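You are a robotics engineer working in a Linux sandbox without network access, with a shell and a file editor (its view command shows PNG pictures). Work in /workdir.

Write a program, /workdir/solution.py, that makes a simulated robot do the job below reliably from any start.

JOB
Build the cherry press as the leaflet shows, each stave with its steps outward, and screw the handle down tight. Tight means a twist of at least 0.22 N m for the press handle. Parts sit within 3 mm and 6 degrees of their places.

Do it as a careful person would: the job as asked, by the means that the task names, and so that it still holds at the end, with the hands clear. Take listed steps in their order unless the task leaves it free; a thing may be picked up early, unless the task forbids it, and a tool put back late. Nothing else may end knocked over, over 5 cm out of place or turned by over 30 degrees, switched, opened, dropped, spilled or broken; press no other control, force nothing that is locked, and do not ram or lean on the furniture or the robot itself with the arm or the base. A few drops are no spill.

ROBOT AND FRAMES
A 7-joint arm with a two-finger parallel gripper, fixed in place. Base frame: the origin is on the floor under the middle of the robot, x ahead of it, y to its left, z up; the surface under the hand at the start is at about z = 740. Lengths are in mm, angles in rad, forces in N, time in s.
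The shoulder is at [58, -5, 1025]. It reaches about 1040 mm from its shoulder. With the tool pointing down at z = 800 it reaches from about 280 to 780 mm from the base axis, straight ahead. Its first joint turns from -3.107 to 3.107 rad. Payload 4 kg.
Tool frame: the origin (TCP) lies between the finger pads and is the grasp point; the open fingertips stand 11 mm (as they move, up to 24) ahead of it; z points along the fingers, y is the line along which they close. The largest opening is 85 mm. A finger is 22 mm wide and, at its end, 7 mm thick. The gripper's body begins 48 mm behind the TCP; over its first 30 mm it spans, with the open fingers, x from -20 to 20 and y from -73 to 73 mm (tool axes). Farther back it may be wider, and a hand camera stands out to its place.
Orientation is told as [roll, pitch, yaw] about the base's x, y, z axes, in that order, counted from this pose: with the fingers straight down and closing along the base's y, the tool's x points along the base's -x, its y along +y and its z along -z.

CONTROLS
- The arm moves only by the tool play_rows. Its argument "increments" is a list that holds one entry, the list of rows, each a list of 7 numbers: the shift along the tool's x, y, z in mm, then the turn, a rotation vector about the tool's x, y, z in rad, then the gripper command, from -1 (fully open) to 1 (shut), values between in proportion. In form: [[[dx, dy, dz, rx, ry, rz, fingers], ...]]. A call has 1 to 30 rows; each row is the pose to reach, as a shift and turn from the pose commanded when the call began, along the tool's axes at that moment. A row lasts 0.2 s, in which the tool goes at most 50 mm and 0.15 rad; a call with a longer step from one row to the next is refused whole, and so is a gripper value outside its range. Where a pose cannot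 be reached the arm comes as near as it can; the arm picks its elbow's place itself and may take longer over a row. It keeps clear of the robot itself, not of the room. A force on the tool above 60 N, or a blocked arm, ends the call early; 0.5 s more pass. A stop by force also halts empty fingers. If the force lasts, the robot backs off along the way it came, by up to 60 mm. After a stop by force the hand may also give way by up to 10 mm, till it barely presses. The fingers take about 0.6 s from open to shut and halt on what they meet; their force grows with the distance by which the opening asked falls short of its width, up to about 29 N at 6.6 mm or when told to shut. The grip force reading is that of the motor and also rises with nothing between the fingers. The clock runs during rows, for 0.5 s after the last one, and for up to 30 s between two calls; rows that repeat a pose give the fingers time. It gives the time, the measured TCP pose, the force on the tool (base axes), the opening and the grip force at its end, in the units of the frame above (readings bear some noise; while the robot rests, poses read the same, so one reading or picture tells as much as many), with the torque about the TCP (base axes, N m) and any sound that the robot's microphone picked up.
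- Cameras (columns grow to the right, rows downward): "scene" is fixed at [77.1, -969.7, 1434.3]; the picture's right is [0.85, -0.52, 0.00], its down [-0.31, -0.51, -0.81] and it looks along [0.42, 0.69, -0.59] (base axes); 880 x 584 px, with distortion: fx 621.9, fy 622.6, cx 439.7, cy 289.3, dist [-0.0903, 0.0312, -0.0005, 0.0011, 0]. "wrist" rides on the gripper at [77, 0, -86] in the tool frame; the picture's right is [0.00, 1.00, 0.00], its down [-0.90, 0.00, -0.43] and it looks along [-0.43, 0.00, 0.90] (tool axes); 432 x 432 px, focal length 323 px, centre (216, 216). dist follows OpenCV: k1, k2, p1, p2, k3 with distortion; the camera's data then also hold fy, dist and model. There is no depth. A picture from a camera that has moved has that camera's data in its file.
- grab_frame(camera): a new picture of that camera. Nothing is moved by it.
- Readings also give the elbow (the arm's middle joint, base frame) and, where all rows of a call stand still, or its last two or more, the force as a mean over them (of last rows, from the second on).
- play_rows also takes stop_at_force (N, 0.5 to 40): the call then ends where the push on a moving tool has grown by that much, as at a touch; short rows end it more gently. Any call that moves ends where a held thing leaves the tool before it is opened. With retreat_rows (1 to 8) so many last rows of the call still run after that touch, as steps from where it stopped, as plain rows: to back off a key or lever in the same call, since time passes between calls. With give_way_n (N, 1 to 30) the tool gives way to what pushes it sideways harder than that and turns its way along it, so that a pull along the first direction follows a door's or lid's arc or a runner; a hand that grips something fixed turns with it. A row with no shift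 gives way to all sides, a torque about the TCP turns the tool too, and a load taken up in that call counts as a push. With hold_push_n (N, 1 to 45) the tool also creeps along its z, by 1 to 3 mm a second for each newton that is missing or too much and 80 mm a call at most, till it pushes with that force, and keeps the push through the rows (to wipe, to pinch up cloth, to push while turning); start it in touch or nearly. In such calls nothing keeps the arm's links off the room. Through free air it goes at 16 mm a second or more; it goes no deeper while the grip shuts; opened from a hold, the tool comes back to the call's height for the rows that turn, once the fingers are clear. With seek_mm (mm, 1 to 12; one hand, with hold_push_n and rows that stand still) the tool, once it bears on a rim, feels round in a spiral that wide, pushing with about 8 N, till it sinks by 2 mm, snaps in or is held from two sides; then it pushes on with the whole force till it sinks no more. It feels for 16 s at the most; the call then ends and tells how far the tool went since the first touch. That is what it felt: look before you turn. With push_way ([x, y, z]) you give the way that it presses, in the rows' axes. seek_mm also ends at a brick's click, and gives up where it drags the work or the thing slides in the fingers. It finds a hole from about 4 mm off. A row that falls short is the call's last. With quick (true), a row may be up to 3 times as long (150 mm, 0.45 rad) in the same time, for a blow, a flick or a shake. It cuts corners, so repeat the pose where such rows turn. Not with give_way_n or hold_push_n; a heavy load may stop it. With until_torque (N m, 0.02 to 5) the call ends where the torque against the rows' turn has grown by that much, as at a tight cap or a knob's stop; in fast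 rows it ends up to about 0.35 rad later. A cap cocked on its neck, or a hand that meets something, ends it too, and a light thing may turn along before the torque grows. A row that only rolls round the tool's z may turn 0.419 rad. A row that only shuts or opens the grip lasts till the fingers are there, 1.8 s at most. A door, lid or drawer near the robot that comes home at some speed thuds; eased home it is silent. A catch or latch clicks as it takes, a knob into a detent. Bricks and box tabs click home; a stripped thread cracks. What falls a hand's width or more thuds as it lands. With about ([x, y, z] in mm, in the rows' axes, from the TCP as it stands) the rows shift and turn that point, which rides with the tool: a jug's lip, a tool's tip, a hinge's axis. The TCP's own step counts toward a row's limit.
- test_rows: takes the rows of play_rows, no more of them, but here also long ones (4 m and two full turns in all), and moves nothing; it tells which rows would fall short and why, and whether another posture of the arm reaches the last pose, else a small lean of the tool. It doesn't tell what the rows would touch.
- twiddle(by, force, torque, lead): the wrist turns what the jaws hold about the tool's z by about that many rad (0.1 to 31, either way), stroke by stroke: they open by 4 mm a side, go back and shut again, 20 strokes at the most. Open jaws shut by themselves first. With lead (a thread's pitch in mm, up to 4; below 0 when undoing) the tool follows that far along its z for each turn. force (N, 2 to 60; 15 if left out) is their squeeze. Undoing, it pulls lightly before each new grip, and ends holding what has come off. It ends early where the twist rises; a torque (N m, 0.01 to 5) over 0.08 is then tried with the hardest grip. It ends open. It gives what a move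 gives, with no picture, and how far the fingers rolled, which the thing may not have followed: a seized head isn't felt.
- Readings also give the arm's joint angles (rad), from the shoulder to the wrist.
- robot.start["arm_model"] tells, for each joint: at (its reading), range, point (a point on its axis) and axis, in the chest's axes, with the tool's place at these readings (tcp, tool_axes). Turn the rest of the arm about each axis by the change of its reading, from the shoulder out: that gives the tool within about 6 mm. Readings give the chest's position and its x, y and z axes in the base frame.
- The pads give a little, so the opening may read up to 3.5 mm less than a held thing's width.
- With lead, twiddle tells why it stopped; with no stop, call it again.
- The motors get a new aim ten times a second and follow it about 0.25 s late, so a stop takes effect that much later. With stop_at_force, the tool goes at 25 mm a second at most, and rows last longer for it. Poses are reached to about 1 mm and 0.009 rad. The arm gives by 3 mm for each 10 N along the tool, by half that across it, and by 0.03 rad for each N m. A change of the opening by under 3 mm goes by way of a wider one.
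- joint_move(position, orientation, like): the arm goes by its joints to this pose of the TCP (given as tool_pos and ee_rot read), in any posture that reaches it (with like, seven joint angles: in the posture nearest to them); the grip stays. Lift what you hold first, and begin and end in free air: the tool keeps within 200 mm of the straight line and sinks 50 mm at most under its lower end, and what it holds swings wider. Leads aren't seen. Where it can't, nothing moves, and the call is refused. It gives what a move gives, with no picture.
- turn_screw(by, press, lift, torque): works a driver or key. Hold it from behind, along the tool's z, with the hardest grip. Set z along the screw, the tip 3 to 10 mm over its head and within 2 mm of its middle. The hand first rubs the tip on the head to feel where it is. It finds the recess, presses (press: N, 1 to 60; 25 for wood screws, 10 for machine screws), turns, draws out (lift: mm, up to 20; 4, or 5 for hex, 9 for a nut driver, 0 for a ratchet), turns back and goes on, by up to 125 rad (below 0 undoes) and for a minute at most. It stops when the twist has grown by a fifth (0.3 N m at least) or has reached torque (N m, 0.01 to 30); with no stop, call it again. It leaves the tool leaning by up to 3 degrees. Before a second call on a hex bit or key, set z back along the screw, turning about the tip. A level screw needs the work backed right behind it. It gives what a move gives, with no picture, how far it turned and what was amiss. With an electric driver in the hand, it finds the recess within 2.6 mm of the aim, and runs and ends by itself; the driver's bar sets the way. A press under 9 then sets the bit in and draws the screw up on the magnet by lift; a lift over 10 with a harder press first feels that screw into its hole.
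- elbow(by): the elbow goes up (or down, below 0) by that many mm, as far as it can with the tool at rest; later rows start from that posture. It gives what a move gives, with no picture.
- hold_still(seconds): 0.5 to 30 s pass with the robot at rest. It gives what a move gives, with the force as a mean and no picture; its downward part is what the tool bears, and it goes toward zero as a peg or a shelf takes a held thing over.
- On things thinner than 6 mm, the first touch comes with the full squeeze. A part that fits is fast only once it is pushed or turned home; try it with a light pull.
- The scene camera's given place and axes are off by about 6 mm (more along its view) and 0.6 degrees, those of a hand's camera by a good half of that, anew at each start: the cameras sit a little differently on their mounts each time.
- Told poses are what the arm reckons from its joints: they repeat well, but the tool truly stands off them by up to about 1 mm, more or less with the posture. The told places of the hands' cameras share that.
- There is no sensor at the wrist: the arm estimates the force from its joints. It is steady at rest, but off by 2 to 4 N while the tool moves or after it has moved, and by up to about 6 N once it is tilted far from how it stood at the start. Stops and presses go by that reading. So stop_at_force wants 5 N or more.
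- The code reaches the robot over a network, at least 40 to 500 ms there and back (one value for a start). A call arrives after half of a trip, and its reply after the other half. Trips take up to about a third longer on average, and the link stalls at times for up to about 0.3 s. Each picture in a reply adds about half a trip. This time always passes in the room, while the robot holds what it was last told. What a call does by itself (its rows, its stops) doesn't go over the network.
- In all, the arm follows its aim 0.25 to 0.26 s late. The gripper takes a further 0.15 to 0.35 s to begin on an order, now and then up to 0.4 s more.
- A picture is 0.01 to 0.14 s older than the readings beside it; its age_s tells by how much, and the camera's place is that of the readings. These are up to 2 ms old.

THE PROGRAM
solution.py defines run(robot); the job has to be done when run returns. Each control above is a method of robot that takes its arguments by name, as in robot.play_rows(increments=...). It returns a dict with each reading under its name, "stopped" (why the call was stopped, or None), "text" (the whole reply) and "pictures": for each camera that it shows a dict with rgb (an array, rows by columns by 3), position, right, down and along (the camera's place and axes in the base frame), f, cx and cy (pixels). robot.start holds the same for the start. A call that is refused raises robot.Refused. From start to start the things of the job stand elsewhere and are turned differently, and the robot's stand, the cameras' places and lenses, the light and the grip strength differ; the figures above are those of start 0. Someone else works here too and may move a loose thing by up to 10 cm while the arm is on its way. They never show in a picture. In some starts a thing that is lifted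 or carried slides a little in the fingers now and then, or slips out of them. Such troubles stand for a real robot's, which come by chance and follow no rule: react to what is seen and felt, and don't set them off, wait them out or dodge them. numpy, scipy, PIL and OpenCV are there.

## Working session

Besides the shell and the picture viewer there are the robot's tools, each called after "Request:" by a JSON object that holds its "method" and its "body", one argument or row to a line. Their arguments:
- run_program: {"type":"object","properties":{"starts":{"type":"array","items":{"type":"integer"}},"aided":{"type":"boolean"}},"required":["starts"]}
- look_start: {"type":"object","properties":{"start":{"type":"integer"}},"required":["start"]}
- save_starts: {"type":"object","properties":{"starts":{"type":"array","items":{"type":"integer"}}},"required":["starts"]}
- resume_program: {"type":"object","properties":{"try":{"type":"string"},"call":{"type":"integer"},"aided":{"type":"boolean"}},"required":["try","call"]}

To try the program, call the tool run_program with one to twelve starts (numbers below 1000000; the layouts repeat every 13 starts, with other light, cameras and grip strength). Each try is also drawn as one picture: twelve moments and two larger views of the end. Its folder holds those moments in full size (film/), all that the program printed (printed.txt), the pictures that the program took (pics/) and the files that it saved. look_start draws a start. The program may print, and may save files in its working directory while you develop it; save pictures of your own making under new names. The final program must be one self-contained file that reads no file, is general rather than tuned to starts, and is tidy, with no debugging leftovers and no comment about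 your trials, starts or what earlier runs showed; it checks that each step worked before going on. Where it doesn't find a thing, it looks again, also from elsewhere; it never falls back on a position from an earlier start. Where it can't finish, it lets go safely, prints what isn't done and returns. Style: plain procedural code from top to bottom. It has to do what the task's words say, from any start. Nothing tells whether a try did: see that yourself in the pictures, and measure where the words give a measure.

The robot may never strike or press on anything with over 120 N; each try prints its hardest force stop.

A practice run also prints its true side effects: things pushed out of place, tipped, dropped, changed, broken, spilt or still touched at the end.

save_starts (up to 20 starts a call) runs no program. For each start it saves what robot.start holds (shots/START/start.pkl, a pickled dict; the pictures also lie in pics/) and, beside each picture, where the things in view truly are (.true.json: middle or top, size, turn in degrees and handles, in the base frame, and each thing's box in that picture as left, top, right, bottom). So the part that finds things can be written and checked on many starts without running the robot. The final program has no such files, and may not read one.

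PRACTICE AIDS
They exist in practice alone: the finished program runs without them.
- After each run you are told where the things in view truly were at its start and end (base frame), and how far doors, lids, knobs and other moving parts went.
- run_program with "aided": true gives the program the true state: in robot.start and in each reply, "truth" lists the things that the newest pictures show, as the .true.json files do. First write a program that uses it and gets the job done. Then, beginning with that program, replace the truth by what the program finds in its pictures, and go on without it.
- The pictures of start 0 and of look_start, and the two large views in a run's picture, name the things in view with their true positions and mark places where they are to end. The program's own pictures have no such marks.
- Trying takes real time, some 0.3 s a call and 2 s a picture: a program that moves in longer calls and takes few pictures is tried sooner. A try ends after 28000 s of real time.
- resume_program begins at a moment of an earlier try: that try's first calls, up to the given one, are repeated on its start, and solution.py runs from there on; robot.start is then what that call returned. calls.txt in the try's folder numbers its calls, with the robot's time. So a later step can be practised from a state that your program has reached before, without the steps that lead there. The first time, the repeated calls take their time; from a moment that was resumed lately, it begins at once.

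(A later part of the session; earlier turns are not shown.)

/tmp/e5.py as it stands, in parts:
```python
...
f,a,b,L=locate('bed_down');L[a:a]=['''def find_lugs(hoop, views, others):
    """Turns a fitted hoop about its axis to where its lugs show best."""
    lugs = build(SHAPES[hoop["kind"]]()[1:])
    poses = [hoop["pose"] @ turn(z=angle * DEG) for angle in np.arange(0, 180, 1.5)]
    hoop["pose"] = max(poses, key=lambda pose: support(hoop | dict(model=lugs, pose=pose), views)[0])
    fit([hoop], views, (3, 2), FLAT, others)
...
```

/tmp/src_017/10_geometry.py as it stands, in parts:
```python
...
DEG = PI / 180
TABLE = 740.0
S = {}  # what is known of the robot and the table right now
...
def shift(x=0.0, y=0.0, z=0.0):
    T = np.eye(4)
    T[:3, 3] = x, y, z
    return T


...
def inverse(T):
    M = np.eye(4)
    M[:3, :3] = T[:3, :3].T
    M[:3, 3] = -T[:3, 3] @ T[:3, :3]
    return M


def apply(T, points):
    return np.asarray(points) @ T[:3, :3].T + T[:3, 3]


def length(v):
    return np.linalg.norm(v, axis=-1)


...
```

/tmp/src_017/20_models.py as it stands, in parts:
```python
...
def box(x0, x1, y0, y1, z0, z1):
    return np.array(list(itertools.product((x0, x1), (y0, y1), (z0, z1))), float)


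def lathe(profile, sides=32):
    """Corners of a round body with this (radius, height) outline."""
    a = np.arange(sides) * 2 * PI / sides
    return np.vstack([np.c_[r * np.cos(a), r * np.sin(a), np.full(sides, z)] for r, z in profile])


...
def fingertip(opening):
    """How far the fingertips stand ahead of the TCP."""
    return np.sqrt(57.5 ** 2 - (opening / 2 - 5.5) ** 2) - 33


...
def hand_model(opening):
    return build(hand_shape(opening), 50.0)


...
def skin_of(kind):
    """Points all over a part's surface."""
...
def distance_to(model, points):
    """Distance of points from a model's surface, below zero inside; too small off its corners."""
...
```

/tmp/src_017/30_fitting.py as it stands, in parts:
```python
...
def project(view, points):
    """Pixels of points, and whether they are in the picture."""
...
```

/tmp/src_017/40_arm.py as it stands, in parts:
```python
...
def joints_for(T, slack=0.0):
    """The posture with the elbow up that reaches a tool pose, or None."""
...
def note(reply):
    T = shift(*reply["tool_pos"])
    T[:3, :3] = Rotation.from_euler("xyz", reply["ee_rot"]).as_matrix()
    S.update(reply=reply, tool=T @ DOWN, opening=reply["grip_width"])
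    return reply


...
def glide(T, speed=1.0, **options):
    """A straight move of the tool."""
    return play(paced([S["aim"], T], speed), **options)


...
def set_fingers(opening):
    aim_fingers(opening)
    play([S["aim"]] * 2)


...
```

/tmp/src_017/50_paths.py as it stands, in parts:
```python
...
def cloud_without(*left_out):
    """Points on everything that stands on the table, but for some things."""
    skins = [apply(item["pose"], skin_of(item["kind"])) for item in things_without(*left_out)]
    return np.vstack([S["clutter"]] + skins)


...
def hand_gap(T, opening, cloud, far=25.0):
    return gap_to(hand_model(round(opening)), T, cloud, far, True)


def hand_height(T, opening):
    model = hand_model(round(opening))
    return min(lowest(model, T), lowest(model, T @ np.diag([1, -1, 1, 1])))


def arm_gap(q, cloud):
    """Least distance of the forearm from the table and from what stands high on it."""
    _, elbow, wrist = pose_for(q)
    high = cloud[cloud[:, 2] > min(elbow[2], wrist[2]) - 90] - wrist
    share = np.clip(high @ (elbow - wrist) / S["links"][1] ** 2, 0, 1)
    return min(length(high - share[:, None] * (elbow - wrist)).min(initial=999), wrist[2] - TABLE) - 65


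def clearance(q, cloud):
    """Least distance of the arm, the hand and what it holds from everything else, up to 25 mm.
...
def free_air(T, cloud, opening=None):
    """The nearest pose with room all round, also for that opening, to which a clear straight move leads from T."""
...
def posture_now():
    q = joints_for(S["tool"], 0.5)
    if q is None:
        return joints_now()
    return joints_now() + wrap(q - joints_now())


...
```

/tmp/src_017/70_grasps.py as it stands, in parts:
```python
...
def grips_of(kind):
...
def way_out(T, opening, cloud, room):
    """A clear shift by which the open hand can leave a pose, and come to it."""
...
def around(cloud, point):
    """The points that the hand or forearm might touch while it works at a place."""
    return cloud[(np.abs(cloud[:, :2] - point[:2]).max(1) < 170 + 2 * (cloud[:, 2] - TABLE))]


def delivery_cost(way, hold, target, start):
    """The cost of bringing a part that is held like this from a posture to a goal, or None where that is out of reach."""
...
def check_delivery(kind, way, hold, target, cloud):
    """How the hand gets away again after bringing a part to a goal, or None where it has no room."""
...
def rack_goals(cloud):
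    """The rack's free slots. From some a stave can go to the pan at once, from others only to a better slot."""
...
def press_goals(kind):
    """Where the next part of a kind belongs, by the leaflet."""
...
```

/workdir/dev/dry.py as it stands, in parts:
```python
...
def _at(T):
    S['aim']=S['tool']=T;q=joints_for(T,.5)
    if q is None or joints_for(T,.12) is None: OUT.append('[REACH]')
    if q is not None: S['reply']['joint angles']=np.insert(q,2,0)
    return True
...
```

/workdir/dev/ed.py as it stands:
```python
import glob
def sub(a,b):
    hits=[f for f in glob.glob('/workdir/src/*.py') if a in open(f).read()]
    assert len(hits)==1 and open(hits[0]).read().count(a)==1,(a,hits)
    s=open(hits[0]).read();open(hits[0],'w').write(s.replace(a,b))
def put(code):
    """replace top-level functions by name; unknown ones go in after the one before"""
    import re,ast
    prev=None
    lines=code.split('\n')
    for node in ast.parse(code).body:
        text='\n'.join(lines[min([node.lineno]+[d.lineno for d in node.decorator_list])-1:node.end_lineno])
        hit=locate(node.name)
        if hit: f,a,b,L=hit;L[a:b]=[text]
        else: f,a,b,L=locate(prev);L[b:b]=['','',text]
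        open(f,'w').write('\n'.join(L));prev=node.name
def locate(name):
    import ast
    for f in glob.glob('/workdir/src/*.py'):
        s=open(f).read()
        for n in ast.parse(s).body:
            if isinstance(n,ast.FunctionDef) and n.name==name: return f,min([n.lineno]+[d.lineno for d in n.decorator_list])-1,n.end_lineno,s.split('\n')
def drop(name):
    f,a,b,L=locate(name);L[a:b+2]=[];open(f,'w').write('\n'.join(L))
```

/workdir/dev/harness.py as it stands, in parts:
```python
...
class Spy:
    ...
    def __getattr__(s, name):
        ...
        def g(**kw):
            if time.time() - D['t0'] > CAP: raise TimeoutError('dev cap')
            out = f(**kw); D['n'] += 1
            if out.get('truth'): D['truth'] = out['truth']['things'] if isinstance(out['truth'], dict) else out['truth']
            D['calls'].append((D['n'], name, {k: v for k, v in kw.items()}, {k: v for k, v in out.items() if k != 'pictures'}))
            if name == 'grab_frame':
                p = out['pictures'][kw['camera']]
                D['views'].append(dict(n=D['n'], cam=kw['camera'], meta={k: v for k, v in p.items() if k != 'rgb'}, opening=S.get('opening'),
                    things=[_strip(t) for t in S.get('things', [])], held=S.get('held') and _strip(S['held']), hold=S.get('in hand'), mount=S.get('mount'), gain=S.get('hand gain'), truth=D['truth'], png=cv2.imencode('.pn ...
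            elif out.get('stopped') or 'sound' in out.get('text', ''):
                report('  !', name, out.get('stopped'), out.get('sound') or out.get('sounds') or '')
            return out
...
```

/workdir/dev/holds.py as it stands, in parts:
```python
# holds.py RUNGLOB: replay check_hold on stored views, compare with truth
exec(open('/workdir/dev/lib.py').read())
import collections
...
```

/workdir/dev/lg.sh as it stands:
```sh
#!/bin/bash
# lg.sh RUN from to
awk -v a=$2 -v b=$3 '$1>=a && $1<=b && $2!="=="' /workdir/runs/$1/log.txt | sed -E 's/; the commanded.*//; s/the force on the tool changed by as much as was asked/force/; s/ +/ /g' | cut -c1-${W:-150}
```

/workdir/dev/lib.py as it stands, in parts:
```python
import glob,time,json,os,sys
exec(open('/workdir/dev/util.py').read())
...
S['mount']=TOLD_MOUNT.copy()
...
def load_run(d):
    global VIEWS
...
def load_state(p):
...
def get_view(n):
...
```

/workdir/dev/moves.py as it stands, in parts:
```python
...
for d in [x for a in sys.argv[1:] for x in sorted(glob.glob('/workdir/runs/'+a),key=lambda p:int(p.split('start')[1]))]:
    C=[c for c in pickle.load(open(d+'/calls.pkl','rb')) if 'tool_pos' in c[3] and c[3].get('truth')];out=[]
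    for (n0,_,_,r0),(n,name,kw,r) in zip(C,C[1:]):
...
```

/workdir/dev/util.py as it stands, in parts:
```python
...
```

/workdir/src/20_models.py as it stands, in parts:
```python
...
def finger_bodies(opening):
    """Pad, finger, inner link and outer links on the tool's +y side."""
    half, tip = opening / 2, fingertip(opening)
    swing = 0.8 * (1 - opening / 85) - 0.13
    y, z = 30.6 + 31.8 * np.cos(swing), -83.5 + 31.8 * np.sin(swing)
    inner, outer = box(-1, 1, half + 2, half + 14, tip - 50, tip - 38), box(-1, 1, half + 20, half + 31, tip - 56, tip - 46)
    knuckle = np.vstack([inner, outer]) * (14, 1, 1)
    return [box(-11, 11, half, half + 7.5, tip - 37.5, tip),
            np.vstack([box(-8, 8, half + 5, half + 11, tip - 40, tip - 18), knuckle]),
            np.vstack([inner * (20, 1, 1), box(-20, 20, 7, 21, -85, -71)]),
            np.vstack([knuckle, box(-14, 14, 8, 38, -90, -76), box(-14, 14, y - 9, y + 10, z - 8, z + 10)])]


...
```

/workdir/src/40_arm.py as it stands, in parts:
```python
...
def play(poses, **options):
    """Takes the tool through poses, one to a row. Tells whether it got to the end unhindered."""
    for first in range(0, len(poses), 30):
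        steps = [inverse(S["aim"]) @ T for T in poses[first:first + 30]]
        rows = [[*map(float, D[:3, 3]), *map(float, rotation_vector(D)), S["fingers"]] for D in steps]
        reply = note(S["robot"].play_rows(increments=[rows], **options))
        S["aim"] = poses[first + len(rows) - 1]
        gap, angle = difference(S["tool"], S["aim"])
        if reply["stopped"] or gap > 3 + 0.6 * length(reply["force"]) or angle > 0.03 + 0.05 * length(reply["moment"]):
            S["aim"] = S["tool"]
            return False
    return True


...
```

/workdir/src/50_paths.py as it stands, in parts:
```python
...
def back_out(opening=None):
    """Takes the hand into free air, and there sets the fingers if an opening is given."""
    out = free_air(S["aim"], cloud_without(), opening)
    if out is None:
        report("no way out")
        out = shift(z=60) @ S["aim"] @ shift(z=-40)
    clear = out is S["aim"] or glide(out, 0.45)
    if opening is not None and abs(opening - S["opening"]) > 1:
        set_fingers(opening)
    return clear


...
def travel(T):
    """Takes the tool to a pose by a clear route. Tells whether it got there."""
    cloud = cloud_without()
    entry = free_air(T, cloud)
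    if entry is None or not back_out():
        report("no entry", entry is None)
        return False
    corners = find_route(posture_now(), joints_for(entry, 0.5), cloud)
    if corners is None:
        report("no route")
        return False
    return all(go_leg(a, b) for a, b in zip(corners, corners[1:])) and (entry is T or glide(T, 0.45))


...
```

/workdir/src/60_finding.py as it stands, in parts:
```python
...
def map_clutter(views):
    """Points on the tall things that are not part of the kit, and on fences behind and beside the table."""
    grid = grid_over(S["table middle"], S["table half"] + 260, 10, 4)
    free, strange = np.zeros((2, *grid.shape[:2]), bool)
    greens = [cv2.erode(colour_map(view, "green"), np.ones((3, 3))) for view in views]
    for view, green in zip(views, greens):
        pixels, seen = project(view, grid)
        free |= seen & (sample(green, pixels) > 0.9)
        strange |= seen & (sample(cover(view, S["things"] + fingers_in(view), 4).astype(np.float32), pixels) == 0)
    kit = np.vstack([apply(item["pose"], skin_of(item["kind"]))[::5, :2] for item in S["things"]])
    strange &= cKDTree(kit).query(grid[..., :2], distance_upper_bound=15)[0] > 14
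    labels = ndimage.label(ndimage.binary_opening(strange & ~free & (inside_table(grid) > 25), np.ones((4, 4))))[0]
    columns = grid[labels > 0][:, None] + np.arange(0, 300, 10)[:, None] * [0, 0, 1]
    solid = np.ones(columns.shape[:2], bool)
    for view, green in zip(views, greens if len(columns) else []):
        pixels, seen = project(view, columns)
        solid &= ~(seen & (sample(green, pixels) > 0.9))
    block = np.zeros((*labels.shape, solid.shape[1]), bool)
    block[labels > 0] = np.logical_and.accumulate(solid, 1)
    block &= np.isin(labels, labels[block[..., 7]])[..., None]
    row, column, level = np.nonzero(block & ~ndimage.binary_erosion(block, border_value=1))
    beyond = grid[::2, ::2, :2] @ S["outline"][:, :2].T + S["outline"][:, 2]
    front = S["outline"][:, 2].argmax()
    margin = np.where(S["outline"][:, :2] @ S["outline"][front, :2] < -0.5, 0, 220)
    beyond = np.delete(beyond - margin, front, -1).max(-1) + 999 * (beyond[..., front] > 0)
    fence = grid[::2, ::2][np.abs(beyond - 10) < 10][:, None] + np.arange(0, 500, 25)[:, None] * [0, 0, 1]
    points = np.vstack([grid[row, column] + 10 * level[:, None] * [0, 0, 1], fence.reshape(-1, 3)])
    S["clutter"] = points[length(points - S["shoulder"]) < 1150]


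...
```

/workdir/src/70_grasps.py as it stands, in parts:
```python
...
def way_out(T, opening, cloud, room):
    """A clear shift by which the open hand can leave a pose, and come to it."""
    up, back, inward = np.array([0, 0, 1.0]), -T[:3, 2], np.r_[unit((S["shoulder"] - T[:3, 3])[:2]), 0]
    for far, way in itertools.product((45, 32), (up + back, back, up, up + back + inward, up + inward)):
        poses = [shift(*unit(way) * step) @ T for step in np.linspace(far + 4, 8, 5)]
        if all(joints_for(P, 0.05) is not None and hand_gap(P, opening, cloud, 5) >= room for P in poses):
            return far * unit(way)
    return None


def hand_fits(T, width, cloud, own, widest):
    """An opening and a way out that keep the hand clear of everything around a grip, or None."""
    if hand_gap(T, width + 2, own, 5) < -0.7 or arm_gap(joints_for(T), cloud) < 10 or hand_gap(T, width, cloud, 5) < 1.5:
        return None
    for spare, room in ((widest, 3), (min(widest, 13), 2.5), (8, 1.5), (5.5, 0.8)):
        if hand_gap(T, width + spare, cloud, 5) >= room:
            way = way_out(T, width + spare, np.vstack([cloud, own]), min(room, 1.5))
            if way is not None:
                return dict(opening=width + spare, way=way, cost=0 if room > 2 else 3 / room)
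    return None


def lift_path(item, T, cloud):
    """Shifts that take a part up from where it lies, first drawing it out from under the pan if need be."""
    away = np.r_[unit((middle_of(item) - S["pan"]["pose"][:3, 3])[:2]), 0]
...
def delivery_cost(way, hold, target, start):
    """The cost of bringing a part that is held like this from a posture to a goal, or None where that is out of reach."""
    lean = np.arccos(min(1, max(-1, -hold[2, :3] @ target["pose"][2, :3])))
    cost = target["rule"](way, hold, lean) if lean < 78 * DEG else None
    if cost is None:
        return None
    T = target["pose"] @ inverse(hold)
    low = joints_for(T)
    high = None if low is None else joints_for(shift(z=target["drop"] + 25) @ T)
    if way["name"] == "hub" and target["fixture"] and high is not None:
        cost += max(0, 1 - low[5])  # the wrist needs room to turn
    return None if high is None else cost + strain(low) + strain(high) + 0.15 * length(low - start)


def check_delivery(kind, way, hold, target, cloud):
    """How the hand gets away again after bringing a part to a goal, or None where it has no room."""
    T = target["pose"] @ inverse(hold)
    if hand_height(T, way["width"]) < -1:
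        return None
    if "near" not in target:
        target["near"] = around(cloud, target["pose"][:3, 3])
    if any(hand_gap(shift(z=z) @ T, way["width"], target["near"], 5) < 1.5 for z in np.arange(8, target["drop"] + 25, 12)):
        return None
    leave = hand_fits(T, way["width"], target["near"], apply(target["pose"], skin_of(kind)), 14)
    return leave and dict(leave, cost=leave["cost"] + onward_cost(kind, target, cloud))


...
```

```bash
cd /workdir && export W=130; dev/lg.sh 017_start119 314 480 | uniq -f1 -c | head -40
```

```text
      1 320 plan stave e0.89 at[175. 348. 749.] d[-0.7 -1. 0.4] tilt 91/90 (rack width 6.52)
      3 321 refused it found no way there; nothing moved
      9 327 no entry False
      1 335 plan stave e0.93 at[ 57. 677. 749.] d[-2.9 -0.2 -0.3] tilt 90/90 (rack width 4.77)
     10 337 no entry False
      1 347 plan stave e0.89 at[576. 524. 749.] d[-2.8 1.4 -0.3] tilt 90/90 (None width 7.4)
     10 349 no entry False
      1 359 plan stave e0.89 at[175. 348. 749.] d[-0.7 -1. 0.4] tilt 91/90 (rack width 6.52)
     10 361 no entry False
      1 371 plan stave e0.93 at[ 57. 677. 749.] d[-2.9 -0.2 -0.3] tilt 90/90 (rack width 4.77)
     10 373 no entry False
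      1 383 plan stave e0.89 at[576. 524. 749.] d[-2.8 1.4 -0.3] tilt 90/90 (None width 7.4)
     10 385 no entry False
      1 395 plan stave e0.90 at[311. 795. 749.] d[-2.7 0.8 -0.3] tilt 90/90 None
      1 395 push (2.25 [-0.7 -0.7 0. ] 20)
      1 410 again stave e0.38 at[300. 785. 747.] d[-11.8 -2.6 -2. ] tilt 95/90 stave e0.89 at[311. 787. 749.] d[-1.2 -0.9 -0.3] tilt 90/90
      1 410 rack 0.823 [ 0.5 -0.2 -0. ]
      1 410 plan stave e0.89 at[311. 787. 749.] d[-1.2 -0.9 -0.3] tilt 90/90 None
      1 410 push (2.1 [-0.8 -0.6 0. ] 20)
      2 421 refused it found no way there; nothing moved
      1 425 plan stave e0.88 at[176. 348. 749.] d[-0.5 -1.3 -0.3] tilt 90/90 (rack width 6.29)
      7 426 refused it found no way there; nothing moved
      1 437 pregrasp 0.883 0.958 [-0.7 0.2 -0. ]
      1 441 hold 0.89 [-0.2 0.1 0.6] [-0.2 0.1 0.1] 34
      1 445 hold 0.754 [-0.1 0. 0.2] [ 0.1 -0. -0. ] 34
      1 445 fixture 0.877 [ 1. -0.3 -0.2] [-0.1 0.1 -0.1]
      1 447 hold 0.755 [-0. -0. 0.] [-0. 0. 0.] 34
      1 447 fixture 0.855 [ 1. -0.1 -0.2] [-0. 0.1 -0.1]
      1 449 down -5 [-0.1 0.4 -0.1] [-1.5, -2.2, 8.1] [-0.2, -0.09, 0.32]
      1 450 hold 0.757 [ 0. 0. -0.1] [-0.1 -0.3 0. ] 34
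      1 453 plan stave e0.76 at[256. 575. 800.] d[-0.6 -1.4 0.4] tilt 0/0 (pan top 0.274)
      1 459 pregrasp 0.64 0.96 [-0.2 1. -0. ]
      1 463 hold 0.844 [ 0.4 -0. 0.1] [-0.1 0.2 -0. ] 9.9
      1 465 hold 0.821 [-0. 0. -0.1] [ 0. -0.1 -0. ] 9.9
      1 465 fixture 0.73 [1. 0.3 0.1] [-0.1 0.1 0. ]
      1 467 hold 0.768 [0.2 0.1 0. ] [-0.2 0.4 0.1] 9.9
      1 467 fixture 0.739 [0.4 0.4 0. ] [0. 0. 0.1]
      1 469 down -5 [ 0.2 0.3 -0.3] [-1.4, -2.0, 5.1] [-0.13, 0.0, 0.34]
      1 470 hold 0.76 [-0.1 0. 0.3] [ 0.1 -0.1 -0. ] 9.9
      1 474 left stave e0.59 at[470. 433. 844.] d[-1.6 -0.6 -1.1] tilt 0/0 [ 0.6 0.9 -0.7] [ 0.3 -0.1 -0.9] True
```

```bash
cd /workdir && cat > /tmp/d3.py <<'EOF'
exec(open('/workdir/dev/lib.py').read())
np.set_printoptions(precision=1,suppress=True,linewidth=170)
d='runs/017_start129';load_run(d);load_state(sorted(glob.glob(d+'/state_05*'))[0])
C={c[0]:c for c in pickle.load(open(d+'/calls.pkl','rb'))}
for n in (533,545,557,581,591,601):
    v=get_view(n-1);S['things']=v['things']
    r=C[n][3];note(r);print(n,len(C[n][2]['increments'][0]),np.subtract(r['force'],C[n-2][3]['force']),S['tool'][:3,3],S['tool'][:3,2],S['opening'],'height %.1f'%hand_height(S['tool'],S['opening']),end=' ')
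    for t in S['things']:
        g=hand_gap(S['tool'],S['opening'],apply(t['pose'],skin_of(t['kind'])))
        if g<12:
            m=hand_model(round(S['opening']));P=apply(inverse(S['tool'])@t['pose'],skin_of(t['kind']));Q=P.copy();Q[:,1]=abs(Q[:,1]);print(t['kind'],'%.1f'%g,P[distance_to(m,Q).argmin()],end=' ')
    print()
np.set_printoptions(precision=2)
d='runs/017_start119'
for c in pickle.load(open(d+'/calls.pkl','rb')):
    if 319<=c[0]<=329 or 393<=c[0]<=397:
        if c[1]!='grab_frame': print(c[0],c[1],np.array(c[3]['joint angles']),c[3]['tool_pos'],len(c[2].get('increments',[[]])[0]),np.array(c[2]['increments'][0][-1]) if 'increments' in c[2] else np.array(c[2]['like']),c[3]['text'][:160].replace('\n','|') if c[0] in(326,327) else '')
EOF
OMP_NUM_THREADS=1 python3 /tmp/d3.py
```

```text
533 11 [-0.2 -0.6  1.8] [402.9 451.5 775. ] [-0.1 -0.1 -1. ] 42.4 height 11.0 pan 8.7 [ 19.8  66.9 -35.1] rack 1.5 [ 12.4 -30.   15.3] stave 3.8 [14.4 17.2 22.3] 
545 11 [ 0.4 -0.9  2.9] [399.1 446.4 775.3] [ 0.1  0.1 -1. ] 42.4 height 11.3 rack 2.2 [ 12.7 -30.7  19.8] stave 3.5 [-12.5 -17.5  25.5] 
557 11 [-0.4 -0.4 -1.1] [392.4 438.6 775. ] [-0.1 -0.1 -1. ] 42.4 height 10.9 rack 3.1 [ 13.3 -31.6  15.2] stave 3.7 [  4.5 -17.3  19.4] 
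581 11 [ 0.5  1.  -0.4] [408.3 452.2 773.5] [ 0.  0. -1.] 47.6 height 12.0 pan 6.2 [ 20.2  64.5 -32.4] rack 2.2 [ 12.9 -33.7  15.7] stave 6.9 [-16.  -17.1  22.1] 
591 11 [ 0.3 -2.   1.5] [400.1 443.6 773.3] [ 0.  0. -1.] 47.6 height 11.9 pan 11.2 [ 25.2  69.2 -32.7] rack 2.6 [ 12.5 -34.1  15.5] stave 6.8 [-16.6 -17.2  21.9] 
601 11 [-0.3 -0.3 -0.4] [392.4 435.2 773.4] [-0.  0. -1.] 47.6 height 11.9 rack 2.9 [ 13.4 -34.4  21.7] stave 6.8 [ 17.3 -17.2  22.1] 
319 joint_move [ 1.46  0.62 -0.03  1.71  0.23  1.1   0.47] [150.4, 383.8, 858.6] 0 [1.49 0.62 0.   1.71 0.21 1.1  0.5 ] 
321 play_rows [ 1.46  0.62 -0.03  1.71  0.23  1.1   0.47] [150.5, 383.7, 858.6] 2 [ 0.    0.    0.    0.    0.    0.   -0.27] 
322 play_rows [ 1.56  0.64 -0.16  1.84  0.37  1.11  0.67] [102.1, 333.8, 840.3] 8 [-11.64 -66.49  24.12  -0.04  -0.14  -0.51  -0.27] 
323 play_rows [ 1.67  0.67 -0.27  1.97  0.49  1.11  0.88] [74.4, 280.8, 830.3] 8 [  4.11 -57.6   19.09  -0.01  -0.15  -0.51  -0.27] 
324 play_rows [ 1.75  0.7  -0.4   2.1   0.61  1.15  1.08] [66.0, 230.4, 829.8] 8 [ 13.5  -46.8   14.87   0.02  -0.16  -0.51  -0.27] 
325 play_rows [ 1.75  0.7  -0.4   2.1   0.61  1.15  1.08] [66.1, 230.5, 829.7] 8 [ 17.36 -37.31  11.39   0.07  -0.16  -0.5   -0.27] 
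326 play_rows [ 1.75  0.7  -0.4   2.1   0.61  1.15  1.08] [66.1, 230.6, 829.7] 2 [-2.59 -6.83 -3.27  0.    0.    0.   -0.27] clock: 728.5|tool_pos: [66.1, 230.6, 829.7]|ee_rot: [-0.637, -0.305, 0.656]|force: [-1.3, -0.4, 0.7]|moment: [-0.12, -0.09, 0.31]|grip_width: 53.6|finger_force:
327 play_rows [ 1.75  0.7  -0.4   2.1   0.61  1.15  1.08] [66.1, 230.5, 829.7] 2 [-2.59 -6.83 -3.27  0.    0.    0.   -0.27] clock: 729.8|tool_pos: [66.1, 230.5, 829.7]|ee_rot: [-0.637, -0.305, 0.656]|force: [-1.2, -0.4, 0.7]|moment: [-0.12, -0.08, 0.32]|grip_width: 53.6|finger_force:
328 play_rows [ 1.75  0.7  -0.4   2.1   0.61  1.15  1.08] [66.1, 230.6, 829.7] 2 [-2.59 -6.83 -3.27  0.    0.    0.   -0.27] 
329 play_rows [ 1.75  0.7  -0.4   2.1   0.61  1.15  1.08] [66.1, 230.5, 829.7] 2 [-2.59 -6.83 -3.27  0.    0.    0.   -0.27] 
393 play_rows [ 1.75  0.7  -0.4   2.1   0.61  1.15  1.08] [66.1, 230.5, 829.7] 2 [-2.59 -6.83 -3.27  0.    0.    0.   -0.27] 
394 play_rows [ 1.75  0.7  -0.4   2.1   0.61  1.15  1.08] [66.1, 230.6, 829.7] 2 [-2.59 -6.83 -3.27  0.    0.    0.   -0.27] 
395 play_rows [ 1.75  0.7  -0.4   2.1   0.61  1.15  1.08] [66.1, 230.5, 829.7] 2 [-2.59 -6.83 -3.27  0.    0.    0.   -0.27] 
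396 play_rows [ 1.75  0.7  -0.4   2.1   0.61  1.15  1.08] [66.1, 230.5, 829.7] 2 [-2.59 -6.83 -3.27  0.    0.    0.   -0.27] 
397 play_rows [ 1.75  0.7  -0.4   2.1   0.61  1.15  1.08] [66.1, 230.5, 829.7] 2 [0. 0. 0. 0. 0. 0. 1.] 
```

```bash
cd /workdir && cat > /tmp/d10.py <<'EOF'
exec(open('/workdir/dev/lib.py').read())
d='runs/017_start129';load_run(d);load_state(sorted(glob.glob(d+'/state_05*'))[0]);ims=[]
for n in (624,532):
    v=get_view(n);o=v['opening'];half,tip=o/2,fingertip(o);sc=6
    im=cv2.resize(np.clip(v['rgb']*1.0,0,255)**.6*9.2,None,fx=sc,fy=sc,interpolation=cv2.INTER_CUBIC).clip(0,255).astype(np.uint8)[...,::-1].copy()
    for b,c in ((box(-11,11,half,half+7.5,tip-37.5,tip),(0,255,255)),(box(-8,8,half+5,half+11,tip-40,tip-18),(0,0,255)),(box(-8,8,half+5,half+12,tip-40,tip-6.5),(255,0,0))):
        for s in (1,-1):
            for p in project(v,apply(v['pose'],b*(1,s,1)))[0]: cv2.circle(im,tuple(((p+.5)*sc).astype(int)),3,c,-1)
    ims.append(im[230*sc:350*sc,90*sc:345*sc])
cv2.imwrite('v/a.png',ims[0])
EOF
OMP_NUM_THREADS=1 python3 /tmp/d10.py
```

```text
(no output)
```

View /workdir/v/a.png

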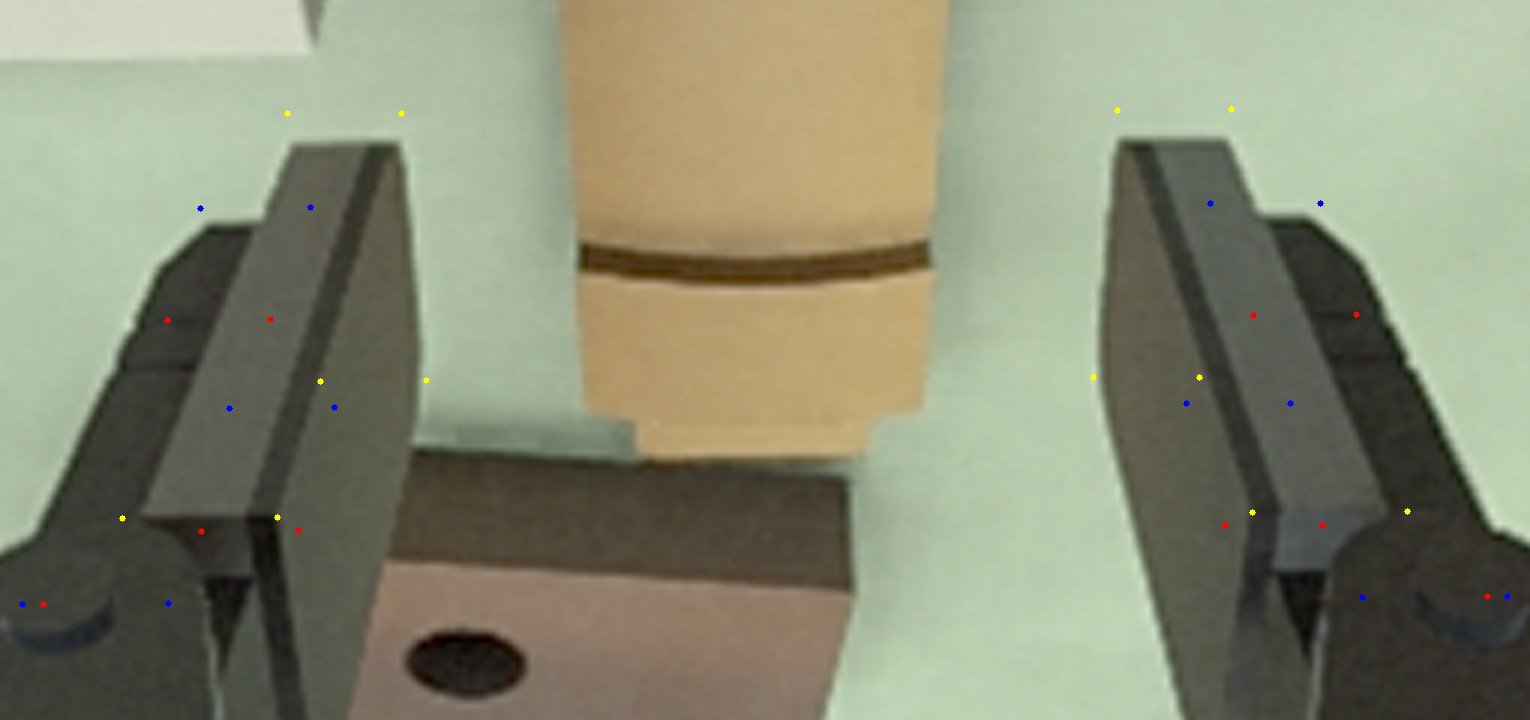

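```bash
cd /workdir && cat > /tmp/d11.py <<'EOF'
exec(open('/workdir/dev/lib.py').read())
np.set_printoptions(precision=0,suppress=True,linewidth=170)
col=np.c_[np.full(40,58.),np.full(40,-5.),np.linspace(740,1060,40)]
for d in sorted(glob.glob('runs/01[67]_*')):
    load_state(sorted(glob.glob(d+'/state_*'))[0]);R=[]
    for c in pickle.load(open(d+'/calls.pkl','rb')):
        if 'tool_pos' in c[3]:
            note(c[3]);R.append((hand_gap(S['tool'],S['opening'],col,400),c[0],length(S['tool'][:2,3]-(58,-5)),*S['tool'][:3,3]))
    R=np.array(R);print(d[5:],S['shoulder'],R[R[:,0].argmin()],R[R[:,2].argmin()],'refused',[l.split()[0] for l in open(d+'/log.txt') if 'refused' in l][:12])
d='runs/017_start119';load_run(d);load_state(d+'/state_0328.pkl' if os.path.exists(d+'/state_0328.pkl') else sorted(glob.glob(d+'/state_03[3-9]*'))[0])
np.set_printoptions(precision=2);print(S['tool'],hand_height(S['tool'],54),hand_gap(S['tool'],54,cloud_without()),free_air(S['aim'],cloud_without())[:3,3]-S['aim'][:3,3])
P=apply(S['tool'],hand_model(54)['hull']);print(P[P[:,2].argmin()],P[length(P[:,:2]).argmin()])
C={c[0]:c for c in pickle.load(open(d+'/calls.pkl','rb'))};print(C[325][3]['text'][-420:]);print(C[326][3]['text'][-220:])
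for n in range(397,402): print(n,C[n][1],C[n][3].get('tool_pos'))
EOF
OMP_NUM_THREADS=1 python3 /tmp/d11.py
```

```text
016_start104 [  60.   -0. 1025.] [217. 456. 380. 425.  92. 814.] [ 217.   40.  317.  344. -142.  921.] refused []
016_start105 [  60.    0. 1025.] [205. 369. 434. 478. 107. 923.] [ 305.    6.  398.  371. -251. 1075.] refused ['234', '236', '426', '428', '630']
016_start106 [  60.   -0. 1025.] [210. 258. 342. 148. 325. 808.] [218.  37. 341. 296. 239. 883.] refused ['52', '260', '277', '278', '505', '507']
016_start107 [  60.    0. 1025.] [170. 302. 351. 372. 152. 880.] [ 194.  685.  333.  262.  259. 1110.] refused ['186', '187', '188']
016_start108 [  60.    0. 1025.] [159. 904. 268. 312. -91. 856.] [ 166.  917.  253.  300.  -78. 1010.] refused []
016_start109 [  60.    0. 1025.] [ 172.  272.  314.  316. -184.  850.] [ 191.  280.  280.  306. -137.  769.] refused ['567']
016_start110 [  60.    0. 1025.] [215.  37. 338. 284. 246. 880.] [215.  37. 338. 284. 246. 880.] refused []
016_start111 [  60.   -0. 1025.] [146.  43. 304. 247. 233. 866.] [180. 201. 262. 297. 104. 832.] refused ['1109']
016_start112 [  60.    0. 1025.] [209. 432. 367. 284. 284. 981.] [281. 189. 363. 280. 281. 820.] refused []
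016_start113 [  60.    0. 1025.] [215. 358. 380. 185. 353. 924.] [215. 358. 380. 185. 353. 924.] refused ['143', '355', '356', '556', '557', '558']
016_start114 [  60.   -0. 1024.] [166.  32. 309. 367. -16. 808.] [166.  32. 309. 367. -16. 808.] refused ['491', '624', '624', '626', '628', '628', '630', '781', '868']
016_start115 [  60.    0. 1025.] [182.  42. 432. 444. 190. 942.] [240.  38. 327. 346. 151. 938.] refused ['99', '99', '101']
017_start118 [  60.    0. 1025.] [229. 500. 444. 482. 128. 923.] [ 305.    6.  398.  371. -251. 1075.] refused ['243', '245', '620', '622']
017_start119 [  60.   -0. 1025.] [127. 324. 236.  66. 230. 830.] [127. 324. 236.  66. 230. 830.] refused ['100', '101', '101', '103', '136', '138', '321', '321', '323', '421', '422', '426']
017_start120 [  60.    0. 1025.] [169. 356. 350. 371. 152. 881.] [172. 162. 309. 127. 296. 833.] refused ['162', '163', '164']
017_start121 [  60.    0. 1025.] [156. 763. 273. 324. -68. 861.] [ 173.  776.  248.  298.  -70. 1010.] refused []
017_start122 [  60.   -0. 1025.] [ 170.  177.  295.  235. -241.  883.] [ 170.  177.  295.  235. -241.  883.] refused []
017_start123 [  60.    0. 1025.] [159. 722. 295. 232. 233. 829.] [159. 722. 295. 232. 233. 829.] refused ['771']
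017_start124 [  60.    0. 1025.] [140.  44. 298. 239. 232. 861.] [190. 257. 278. 235. 209. 832.] refused ['95']
017_start125 [  60.   -0. 1025.] [204.  36. 513. 465. 308. 925.] [ 239.  403.  354.  354.  190. 1006.] refused []
017_start126 [  60.   -0. 1025.] [221.  38. 369. 264. 302. 903.] [221.  38. 369. 264. 302. 903.] refused ['131', '133', '713']
017_start127 [  60.    0. 1025.] [170.  33. 313. 371. -18. 804.] [170.  33. 313. 371. -18. 804.] refused ['222', '596', '596', '598', '600', '600', '602', '712']
017_start128 [  60.    0. 1025.] [189. 745. 367. 175. 343. 838.] [ 230.  397.  354.  380.  143. 1133.] refused ['711', '712']
017_start129 [  60.   -0. 1025.] [205. 384. 436. 124. 426. 811.] [238. 887. 399. 373. 240. 848.] refused ['414']
[[ -0.76  -0.35   0.55  66.1 ]
 [ -0.58   0.75  -0.32 230.5 ]
 [ -0.3   -0.57  -0.77 829.7 ]
 [  0.     0.     0.     1.  ]] 51.235668601210136 25.0 [ 2.53 -2.53  7.16]
[ 57.02 243.25 791.24] [-49.56 176.73 865.36]
7, 0.31]
grip_width: 53.6
finger_force: 0.0
joint angles: [1.747, 0.7, -0.398, 2.105, 0.606, 1.148, 1.08]
elbow: [18.0, 266.1, 1348.0]
out of reach, approached as far as the arm can: row 2 (row 2: the arm would meet the robot's body; short by 8.0 mm and 0.087 rad)
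joints allow a turn about the tool's z of: [0.349, 0.0]
chest position: [0.0, -0.1, 1024.7]
chest axes: [[1.0, 0.0, 0.0], [0.0, 1.0, 0.0], [0.0, 0.0, 1.0]]
he arm would meet the robot's body; short by 4.0 mm and 0.0 rad)
joints allow a turn about the tool's z of: [0.349, 0.0]
chest position: [0.0, -0.1, 1024.7]
chest axes: [[1.0, 0.0, 0.0], [0.0, 1.0, 0.0], [0.0, 0.0, 1.0]]
397 play_rows [66.1, 230.5, 829.7]
398 joint_move [206.0, 522.5, 885.0]
399 joint_move [345.1, 814.6, 820.9]
400 play_rows [344.8, 814.8, 813.3]
401 play_rows [348.4, 827.4, 769.5]
```

```bash
cd /workdir && cat > dev/aside.py <<'EOF'
# aside.py RUN:n ... why no delivery was found
exec(open('/workdir/dev/lib.py').read())
np.set_printoptions(precision=1,suppress=True,linewidth=170)
for a in sys.argv[1:]:
    r,n=a.split(':');n=int(n);d=sorted(glob.glob('runs/*start'+r))[-1];load_run(d)
    load_state([s for s in sorted(glob.glob(d+'/state_*')) if int(s[-8:-4])<=n][-1])
    name=[l.split()[-2] for l in open(d+'/log.txt') if ' plan ' in l and int(l.split()[0])<n][-1]
    v=get_view(n);S['things']=v['things'];S['pan'],S['rack']=[[t for t in S['things'] if t['kind']==k][0] for k in('pan','rack')]
    hold=VIEWS[min(k for k in VIEWS if k>n)]['hold'];it=v['held'];kind=it['kind']
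    way=min([w for w in grips_of(kind) if w['name']==name],key=lambda w:abs((hold@w['axes'])[1,3])+50*(1-abs((hold@w['axes'])[1,1])))
    cl=cloud_without();goals=rack_goals(cl) if name=='width' and kind=='stave' else press_goals(kind);out=[]
    for t in goals:
        c=delivery_cost(way,hold,t,joints_for(v['pose'],.5))
        if c is None: continue
        T=t['pose']@inverse(hold);P=apply(inverse(T),around(cl,T[:3,3]));Q=P.copy();Q[:,1]=abs(Q[:,1]);dd=distance_to(hand_model(round(way['width'])),Q)
        out.append('c%.1f gap %.1f%s own %.1f %s'%(c,dd.min(),P[dd.argmin()],hand_gap(T,way['width']+2,apply(t['pose'],skin_of(kind)),5),bool(check_delivery(kind,way,hold,t,cl))))
    print(a,kind,name,'lean %.0f'%(np.arccos(-hold[2,2])/DEG),len(goals),len(out),' | '.join(out[:2]))
EOF
OMP_NUM_THREADS=1 python3 dev/aside.py $(for r in 118 120 122 123 125 126 127 129; do grep -h "aside" runs/017_start$r/log.txt | awk -v r=$r '{print r":"$1}' | sed -n '1p;6p;7p'; done) 123:782 127:879 2>&1 | cut -c1-170
```

```text
/workdir/dev/aside.py:17: RuntimeWarning: invalid value encountered in arccos
  print(a,kind,name,'lean %.0f'%(np.arccos(-hold[2,2])/DEG),len(goals),len(out),' | '.join(out[:2]))
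118:326 stave width lean 58 16 8 c0.8 gap -29.5[   0.6  -19.6 -136.2] own 1.0 False | c0.8 gap -26.8[  57.9  -19.4 -154.8] own 1.0 False
118:527 stave width lean 58 16 8 c0.8 gap -29.9[   0.6  -19.2 -136.1] own 0.9 False | c0.8 gap -26.5[  58.   -19.  -154.5] own 0.9 False
118:680 stave width lean 58 16 8 c0.8 gap -29.6[  -0.5  -19.5 -138.1] own 0.9 False | c0.8 gap -26.6[  58.4  -19.5 -154.6] own 0.9 False
120:745 collar rim lean 10 12 11 c0.4 gap 1.3[ 11.  -23.9  24.7] own 1.0 False | c0.3 gap 1.3[ 10.9 -20.9  24.7] own 1.0 False
122:738 collar rim lean nan 12 11 c0.2 gap 1.3[ 7.1 24.9 24.7] own 1.0 False | c0.2 gap 1.3[10.3 25.  24.7] own 1.0 False
123:52 stave width lean 66 16 8 c1.2 gap -21.2[  -0.6  -28.7 -195.9] own 0.9 False | c1.2 gap -21.5[   1.5  -28.6 -249.7] own 0.9 False
125:405 stave top lean 21 4 3 c0.5 gap 1.4[-15.4  48.8 -33.8] own 1.1 False | c0.2 gap 1.4[-15.4  48.8 -33.8] own 1.1 False
126:332 stave width lean 58 16 8 c0.4 gap -31.6[   0.1  -17.6 -146.3] own 0.5 False | c0.4 gap -26.0[  61.8  -23.2 -156. ] own 0.5 False
127:799 stave middle lean 10 1 0 
129:896 collar rim lean 0 12 12 c0.3 gap 1.5[-11.2 -21.3  24.8] own 1.0 False | c0.2 gap 1.5[-10.5 -24.9  24.8] own 1.0 False
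123:782 collar rim lean 1 12 11 c0.2 gap 1.4[-11.4  16.5  24.8] own 1.0 False | c0.2 gap 1.4[-11.   22.9  24.8] own 1.0 False
Traceback (most recent call last):
  File "/workdir/dev/aside.py", line 8, in <module>
    v=get_view(n);S['things']=v['things'];S['pan'],S['rack']=[[t for t in S['things'] if t['kind']==k][0] for k in('pan','rack')]
  File "<string>", line 14, in get_view
KeyError: 879
```

```bash
cd /workdir && cat > /tmp/e8.py <<'EOF'
exec(open('/workdir/dev/ed.py').read())
sub('''    return [box(-11, 11, half, half + 7.5, tip - 37.5, tip),
            np.vstack([box(-8, 8, half + 5, half + 11, tip - 40, tip - 18), knuckle]),
''','''    return [box(-11, 11, half, half + 7.5, tip - 37.5, tip),
            np.vstack([box(-7.5, 7.5, half + 5, half + y, tip - 40, tip - z) for y, z in ((11.3, 6.5), (13.3, 11))]),
            np.vstack([box(-8, 8, half + 5, half + 11, tip - 40, tip - 18), knuckle]),
''')
sub('''    """Pad, finger, inner link''','''    """Pad, finger, knuckle, inner link''')
f,a,b,L=locate('way_out');L[a:a]=['''def leniency():
    """Margins are 1 mm less once a part is held, so that a slight change of its hold does not upset the plan."""
    return 1.0 if S["held"] else 0.0

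'''];open(f,'w').write('\n'.join(L))
put('''
def hand_fits(T, width, cloud, own, widest):
    """An opening and a way out that keep the hand clear of everything around a grip, or None."""
    less = leniency()
    if (hand_gap(T, width + 2, own, 5) < -0.7 - less or arm_gap(joints_for(T, 0.1), cloud) < 10 - 4 * less
            or hand_gap(T, width, cloud, 5) < 1.5 - less):
        return None
    for spare, room in ((widest, 3), (min(widest, 13), 2.5), (8, 1.5), (5.5, 0.8 - less)):
        if hand_gap(T, width + spare, cloud, 5) >= room:
            way = way_out(T, width + spare, np.vstack([cloud, own]), min(room, 1.5))
            if way is not None:
                return dict(opening=width + spare, way=way, cost=0 if room > 2 else 3 / max(room, 0.8))
    return None
''')
sub("joints_for(P, 0.05) is not None and hand_gap(P, opening","joints_for(P, 0.05 + 0.03 * leniency()) is not None and hand_gap(P, opening")
sub('''    low = joints_for(T)
    high = None if low is None else joints_for(shift(z=target["drop"] + 25) @ T)
''','''    low = joints_for(T, 0.03 * leniency())
    high = None if low is None else joints_for(shift(z=target["drop"] + 25) @ T, 0.03 * leniency())
''')
sub('''    if any(hand_gap(shift(z=z) @ T, way["width"], target["near"], 5) < 1.5 for z in np.arange(8, target["drop"] + 25, 12)):
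        return None
''','''    for z in np.arange(8, target["drop"] + 25, 12):
        if hand_gap(shift(z=z) @ T, way["width"], target["near"], 5) < 1.5 - leniency():
            return None
''')
sub('''    points = np.vstack([grid[row, column] + 10 * level[:, None] * [0, 0, 1], fence.reshape(-1, 3)])
''','''    stand = lathe([(140, z) for z in np.arange(TABLE, TABLE + 200, 25)], 40)
    points = np.vstack([grid[row, column] + 10 * level[:, None] * [0, 0, 1], fence.reshape(-1, 3),
                        stand + (40, 0, 0), stand * (1, 1.15, 1) - (40, 0, 0)])
''')
sub('''"""Points on the tall things that are not part of the kit, and on fences behind and beside the table."""''','''"""Points on the tall things that are not part of the kit, on fences around the table, and on the robot's stand."""''')
sub('''    clear = out is S["aim"] or glide(out, 0.45)
    if opening is not None and abs(opening - S["opening"]) > 1:
        set_fingers(opening)
    return clear
''','''    clear = out is S["aim"] or glide(out, 0.45) or not S["reply"]["stopped"] and clearance(posture_now(), cloud) > 15
    if opening is not None and abs(opening - S["opening"]) > 1:
        set_fingers(opening)
    return clear
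''')
sub('''    out = free_air(S["aim"], cloud_without(), opening)
''','''    cloud = cloud_without()
    out = free_air(S["aim"], cloud, opening)
''')
EOF
python3 /tmp/e8.py; python3 - <<'EOF'
s=open('/workdir/dev/aside.py').read()
s=s.replace("    cl=cloud_without();goals","    S['held']=None;cl=cloud_without();goals").replace("    for t in goals:\n","    S.update({'held':it,'way':way,'in hand':hold,'opening':v['opening']})\n    for t in goals:\n")
s=s.replace("        out.append(","        if dd.min()<-5: continue\n        out.append(str(free_air(shift(z=t['drop']+25)@T,cl) is not None)+' h%.0f arm%.0f '%(hand_height(T,34),arm_gap(joints_for(T,.1),cl))+").replace("out[:2]","out[:3]")
open('/workdir/dev/aside.py','w').write(s)
EOF
OMP_NUM_THREADS=1 python3 dev/aside.py 118:326 118:527 120:745 123:52 125:405 126:332 2>&1 | cut -c1-270
```

```text
118:326 stave width lean 58 16 4 True h28 arm-15 c0.8 gap -2.0[  34.2  -33.6 -296.9] own 1.0 False | True h28 arm9 c0.8 gap 9.4[114.4 -28.5 -64.6] own 1.0 True | True h28 arm-11 c0.9 gap 8.0[  94.2   56.6 -190. ] own 1.0 False
118:527 stave width lean 58 16 4 True h28 arm-15 c0.8 gap -1.9[  34.8  -33.2 -296.7] own 0.9 False | True h28 arm9 c0.8 gap 9.1[117.1  24.4 -69. ] own 0.9 True | True h28 arm-10 c0.9 gap 7.7[  94.4   57.1 -189.7] own 0.9 False
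120:745 collar rim lean 10 12 11 True h183 arm377 c0.4 gap 1.3[ 11.  -23.9  24.7] own 1.0 True | True h183 arm363 c0.3 gap 1.3[ 10.9 -20.9  24.7] own 1.0 True | True h183 arm364 c0.3 gap 1.4[ 10.7 -16.5  24.7] own 1.0 True
123:52 stave width lean 66 16 0 
125:405 stave top lean 21 4 3 True h140 arm329 c0.5 gap 1.4[-15.4  48.8 -33.8] own 1.1 True | True h140 arm389 c0.2 gap 1.4[-15.4  48.8 -33.8] own 1.1 True | True h140 arm376 c0.8 gap 1.4[-15.4  48.8 -33.8] own 1.1 True
126:332 stave width lean 58 16 5 True h28 arm-16 c0.4 gap -2.1[  37.3  -30.4 -300.9] own 0.5 False | True h28 arm12 c0.4 gap 9.0[117.   24.6 -68.7] own 0.5 True | True h28 arm18 c0.5 gap -5.0[  94.7   13.6 -124.2] own 0.5 False
```

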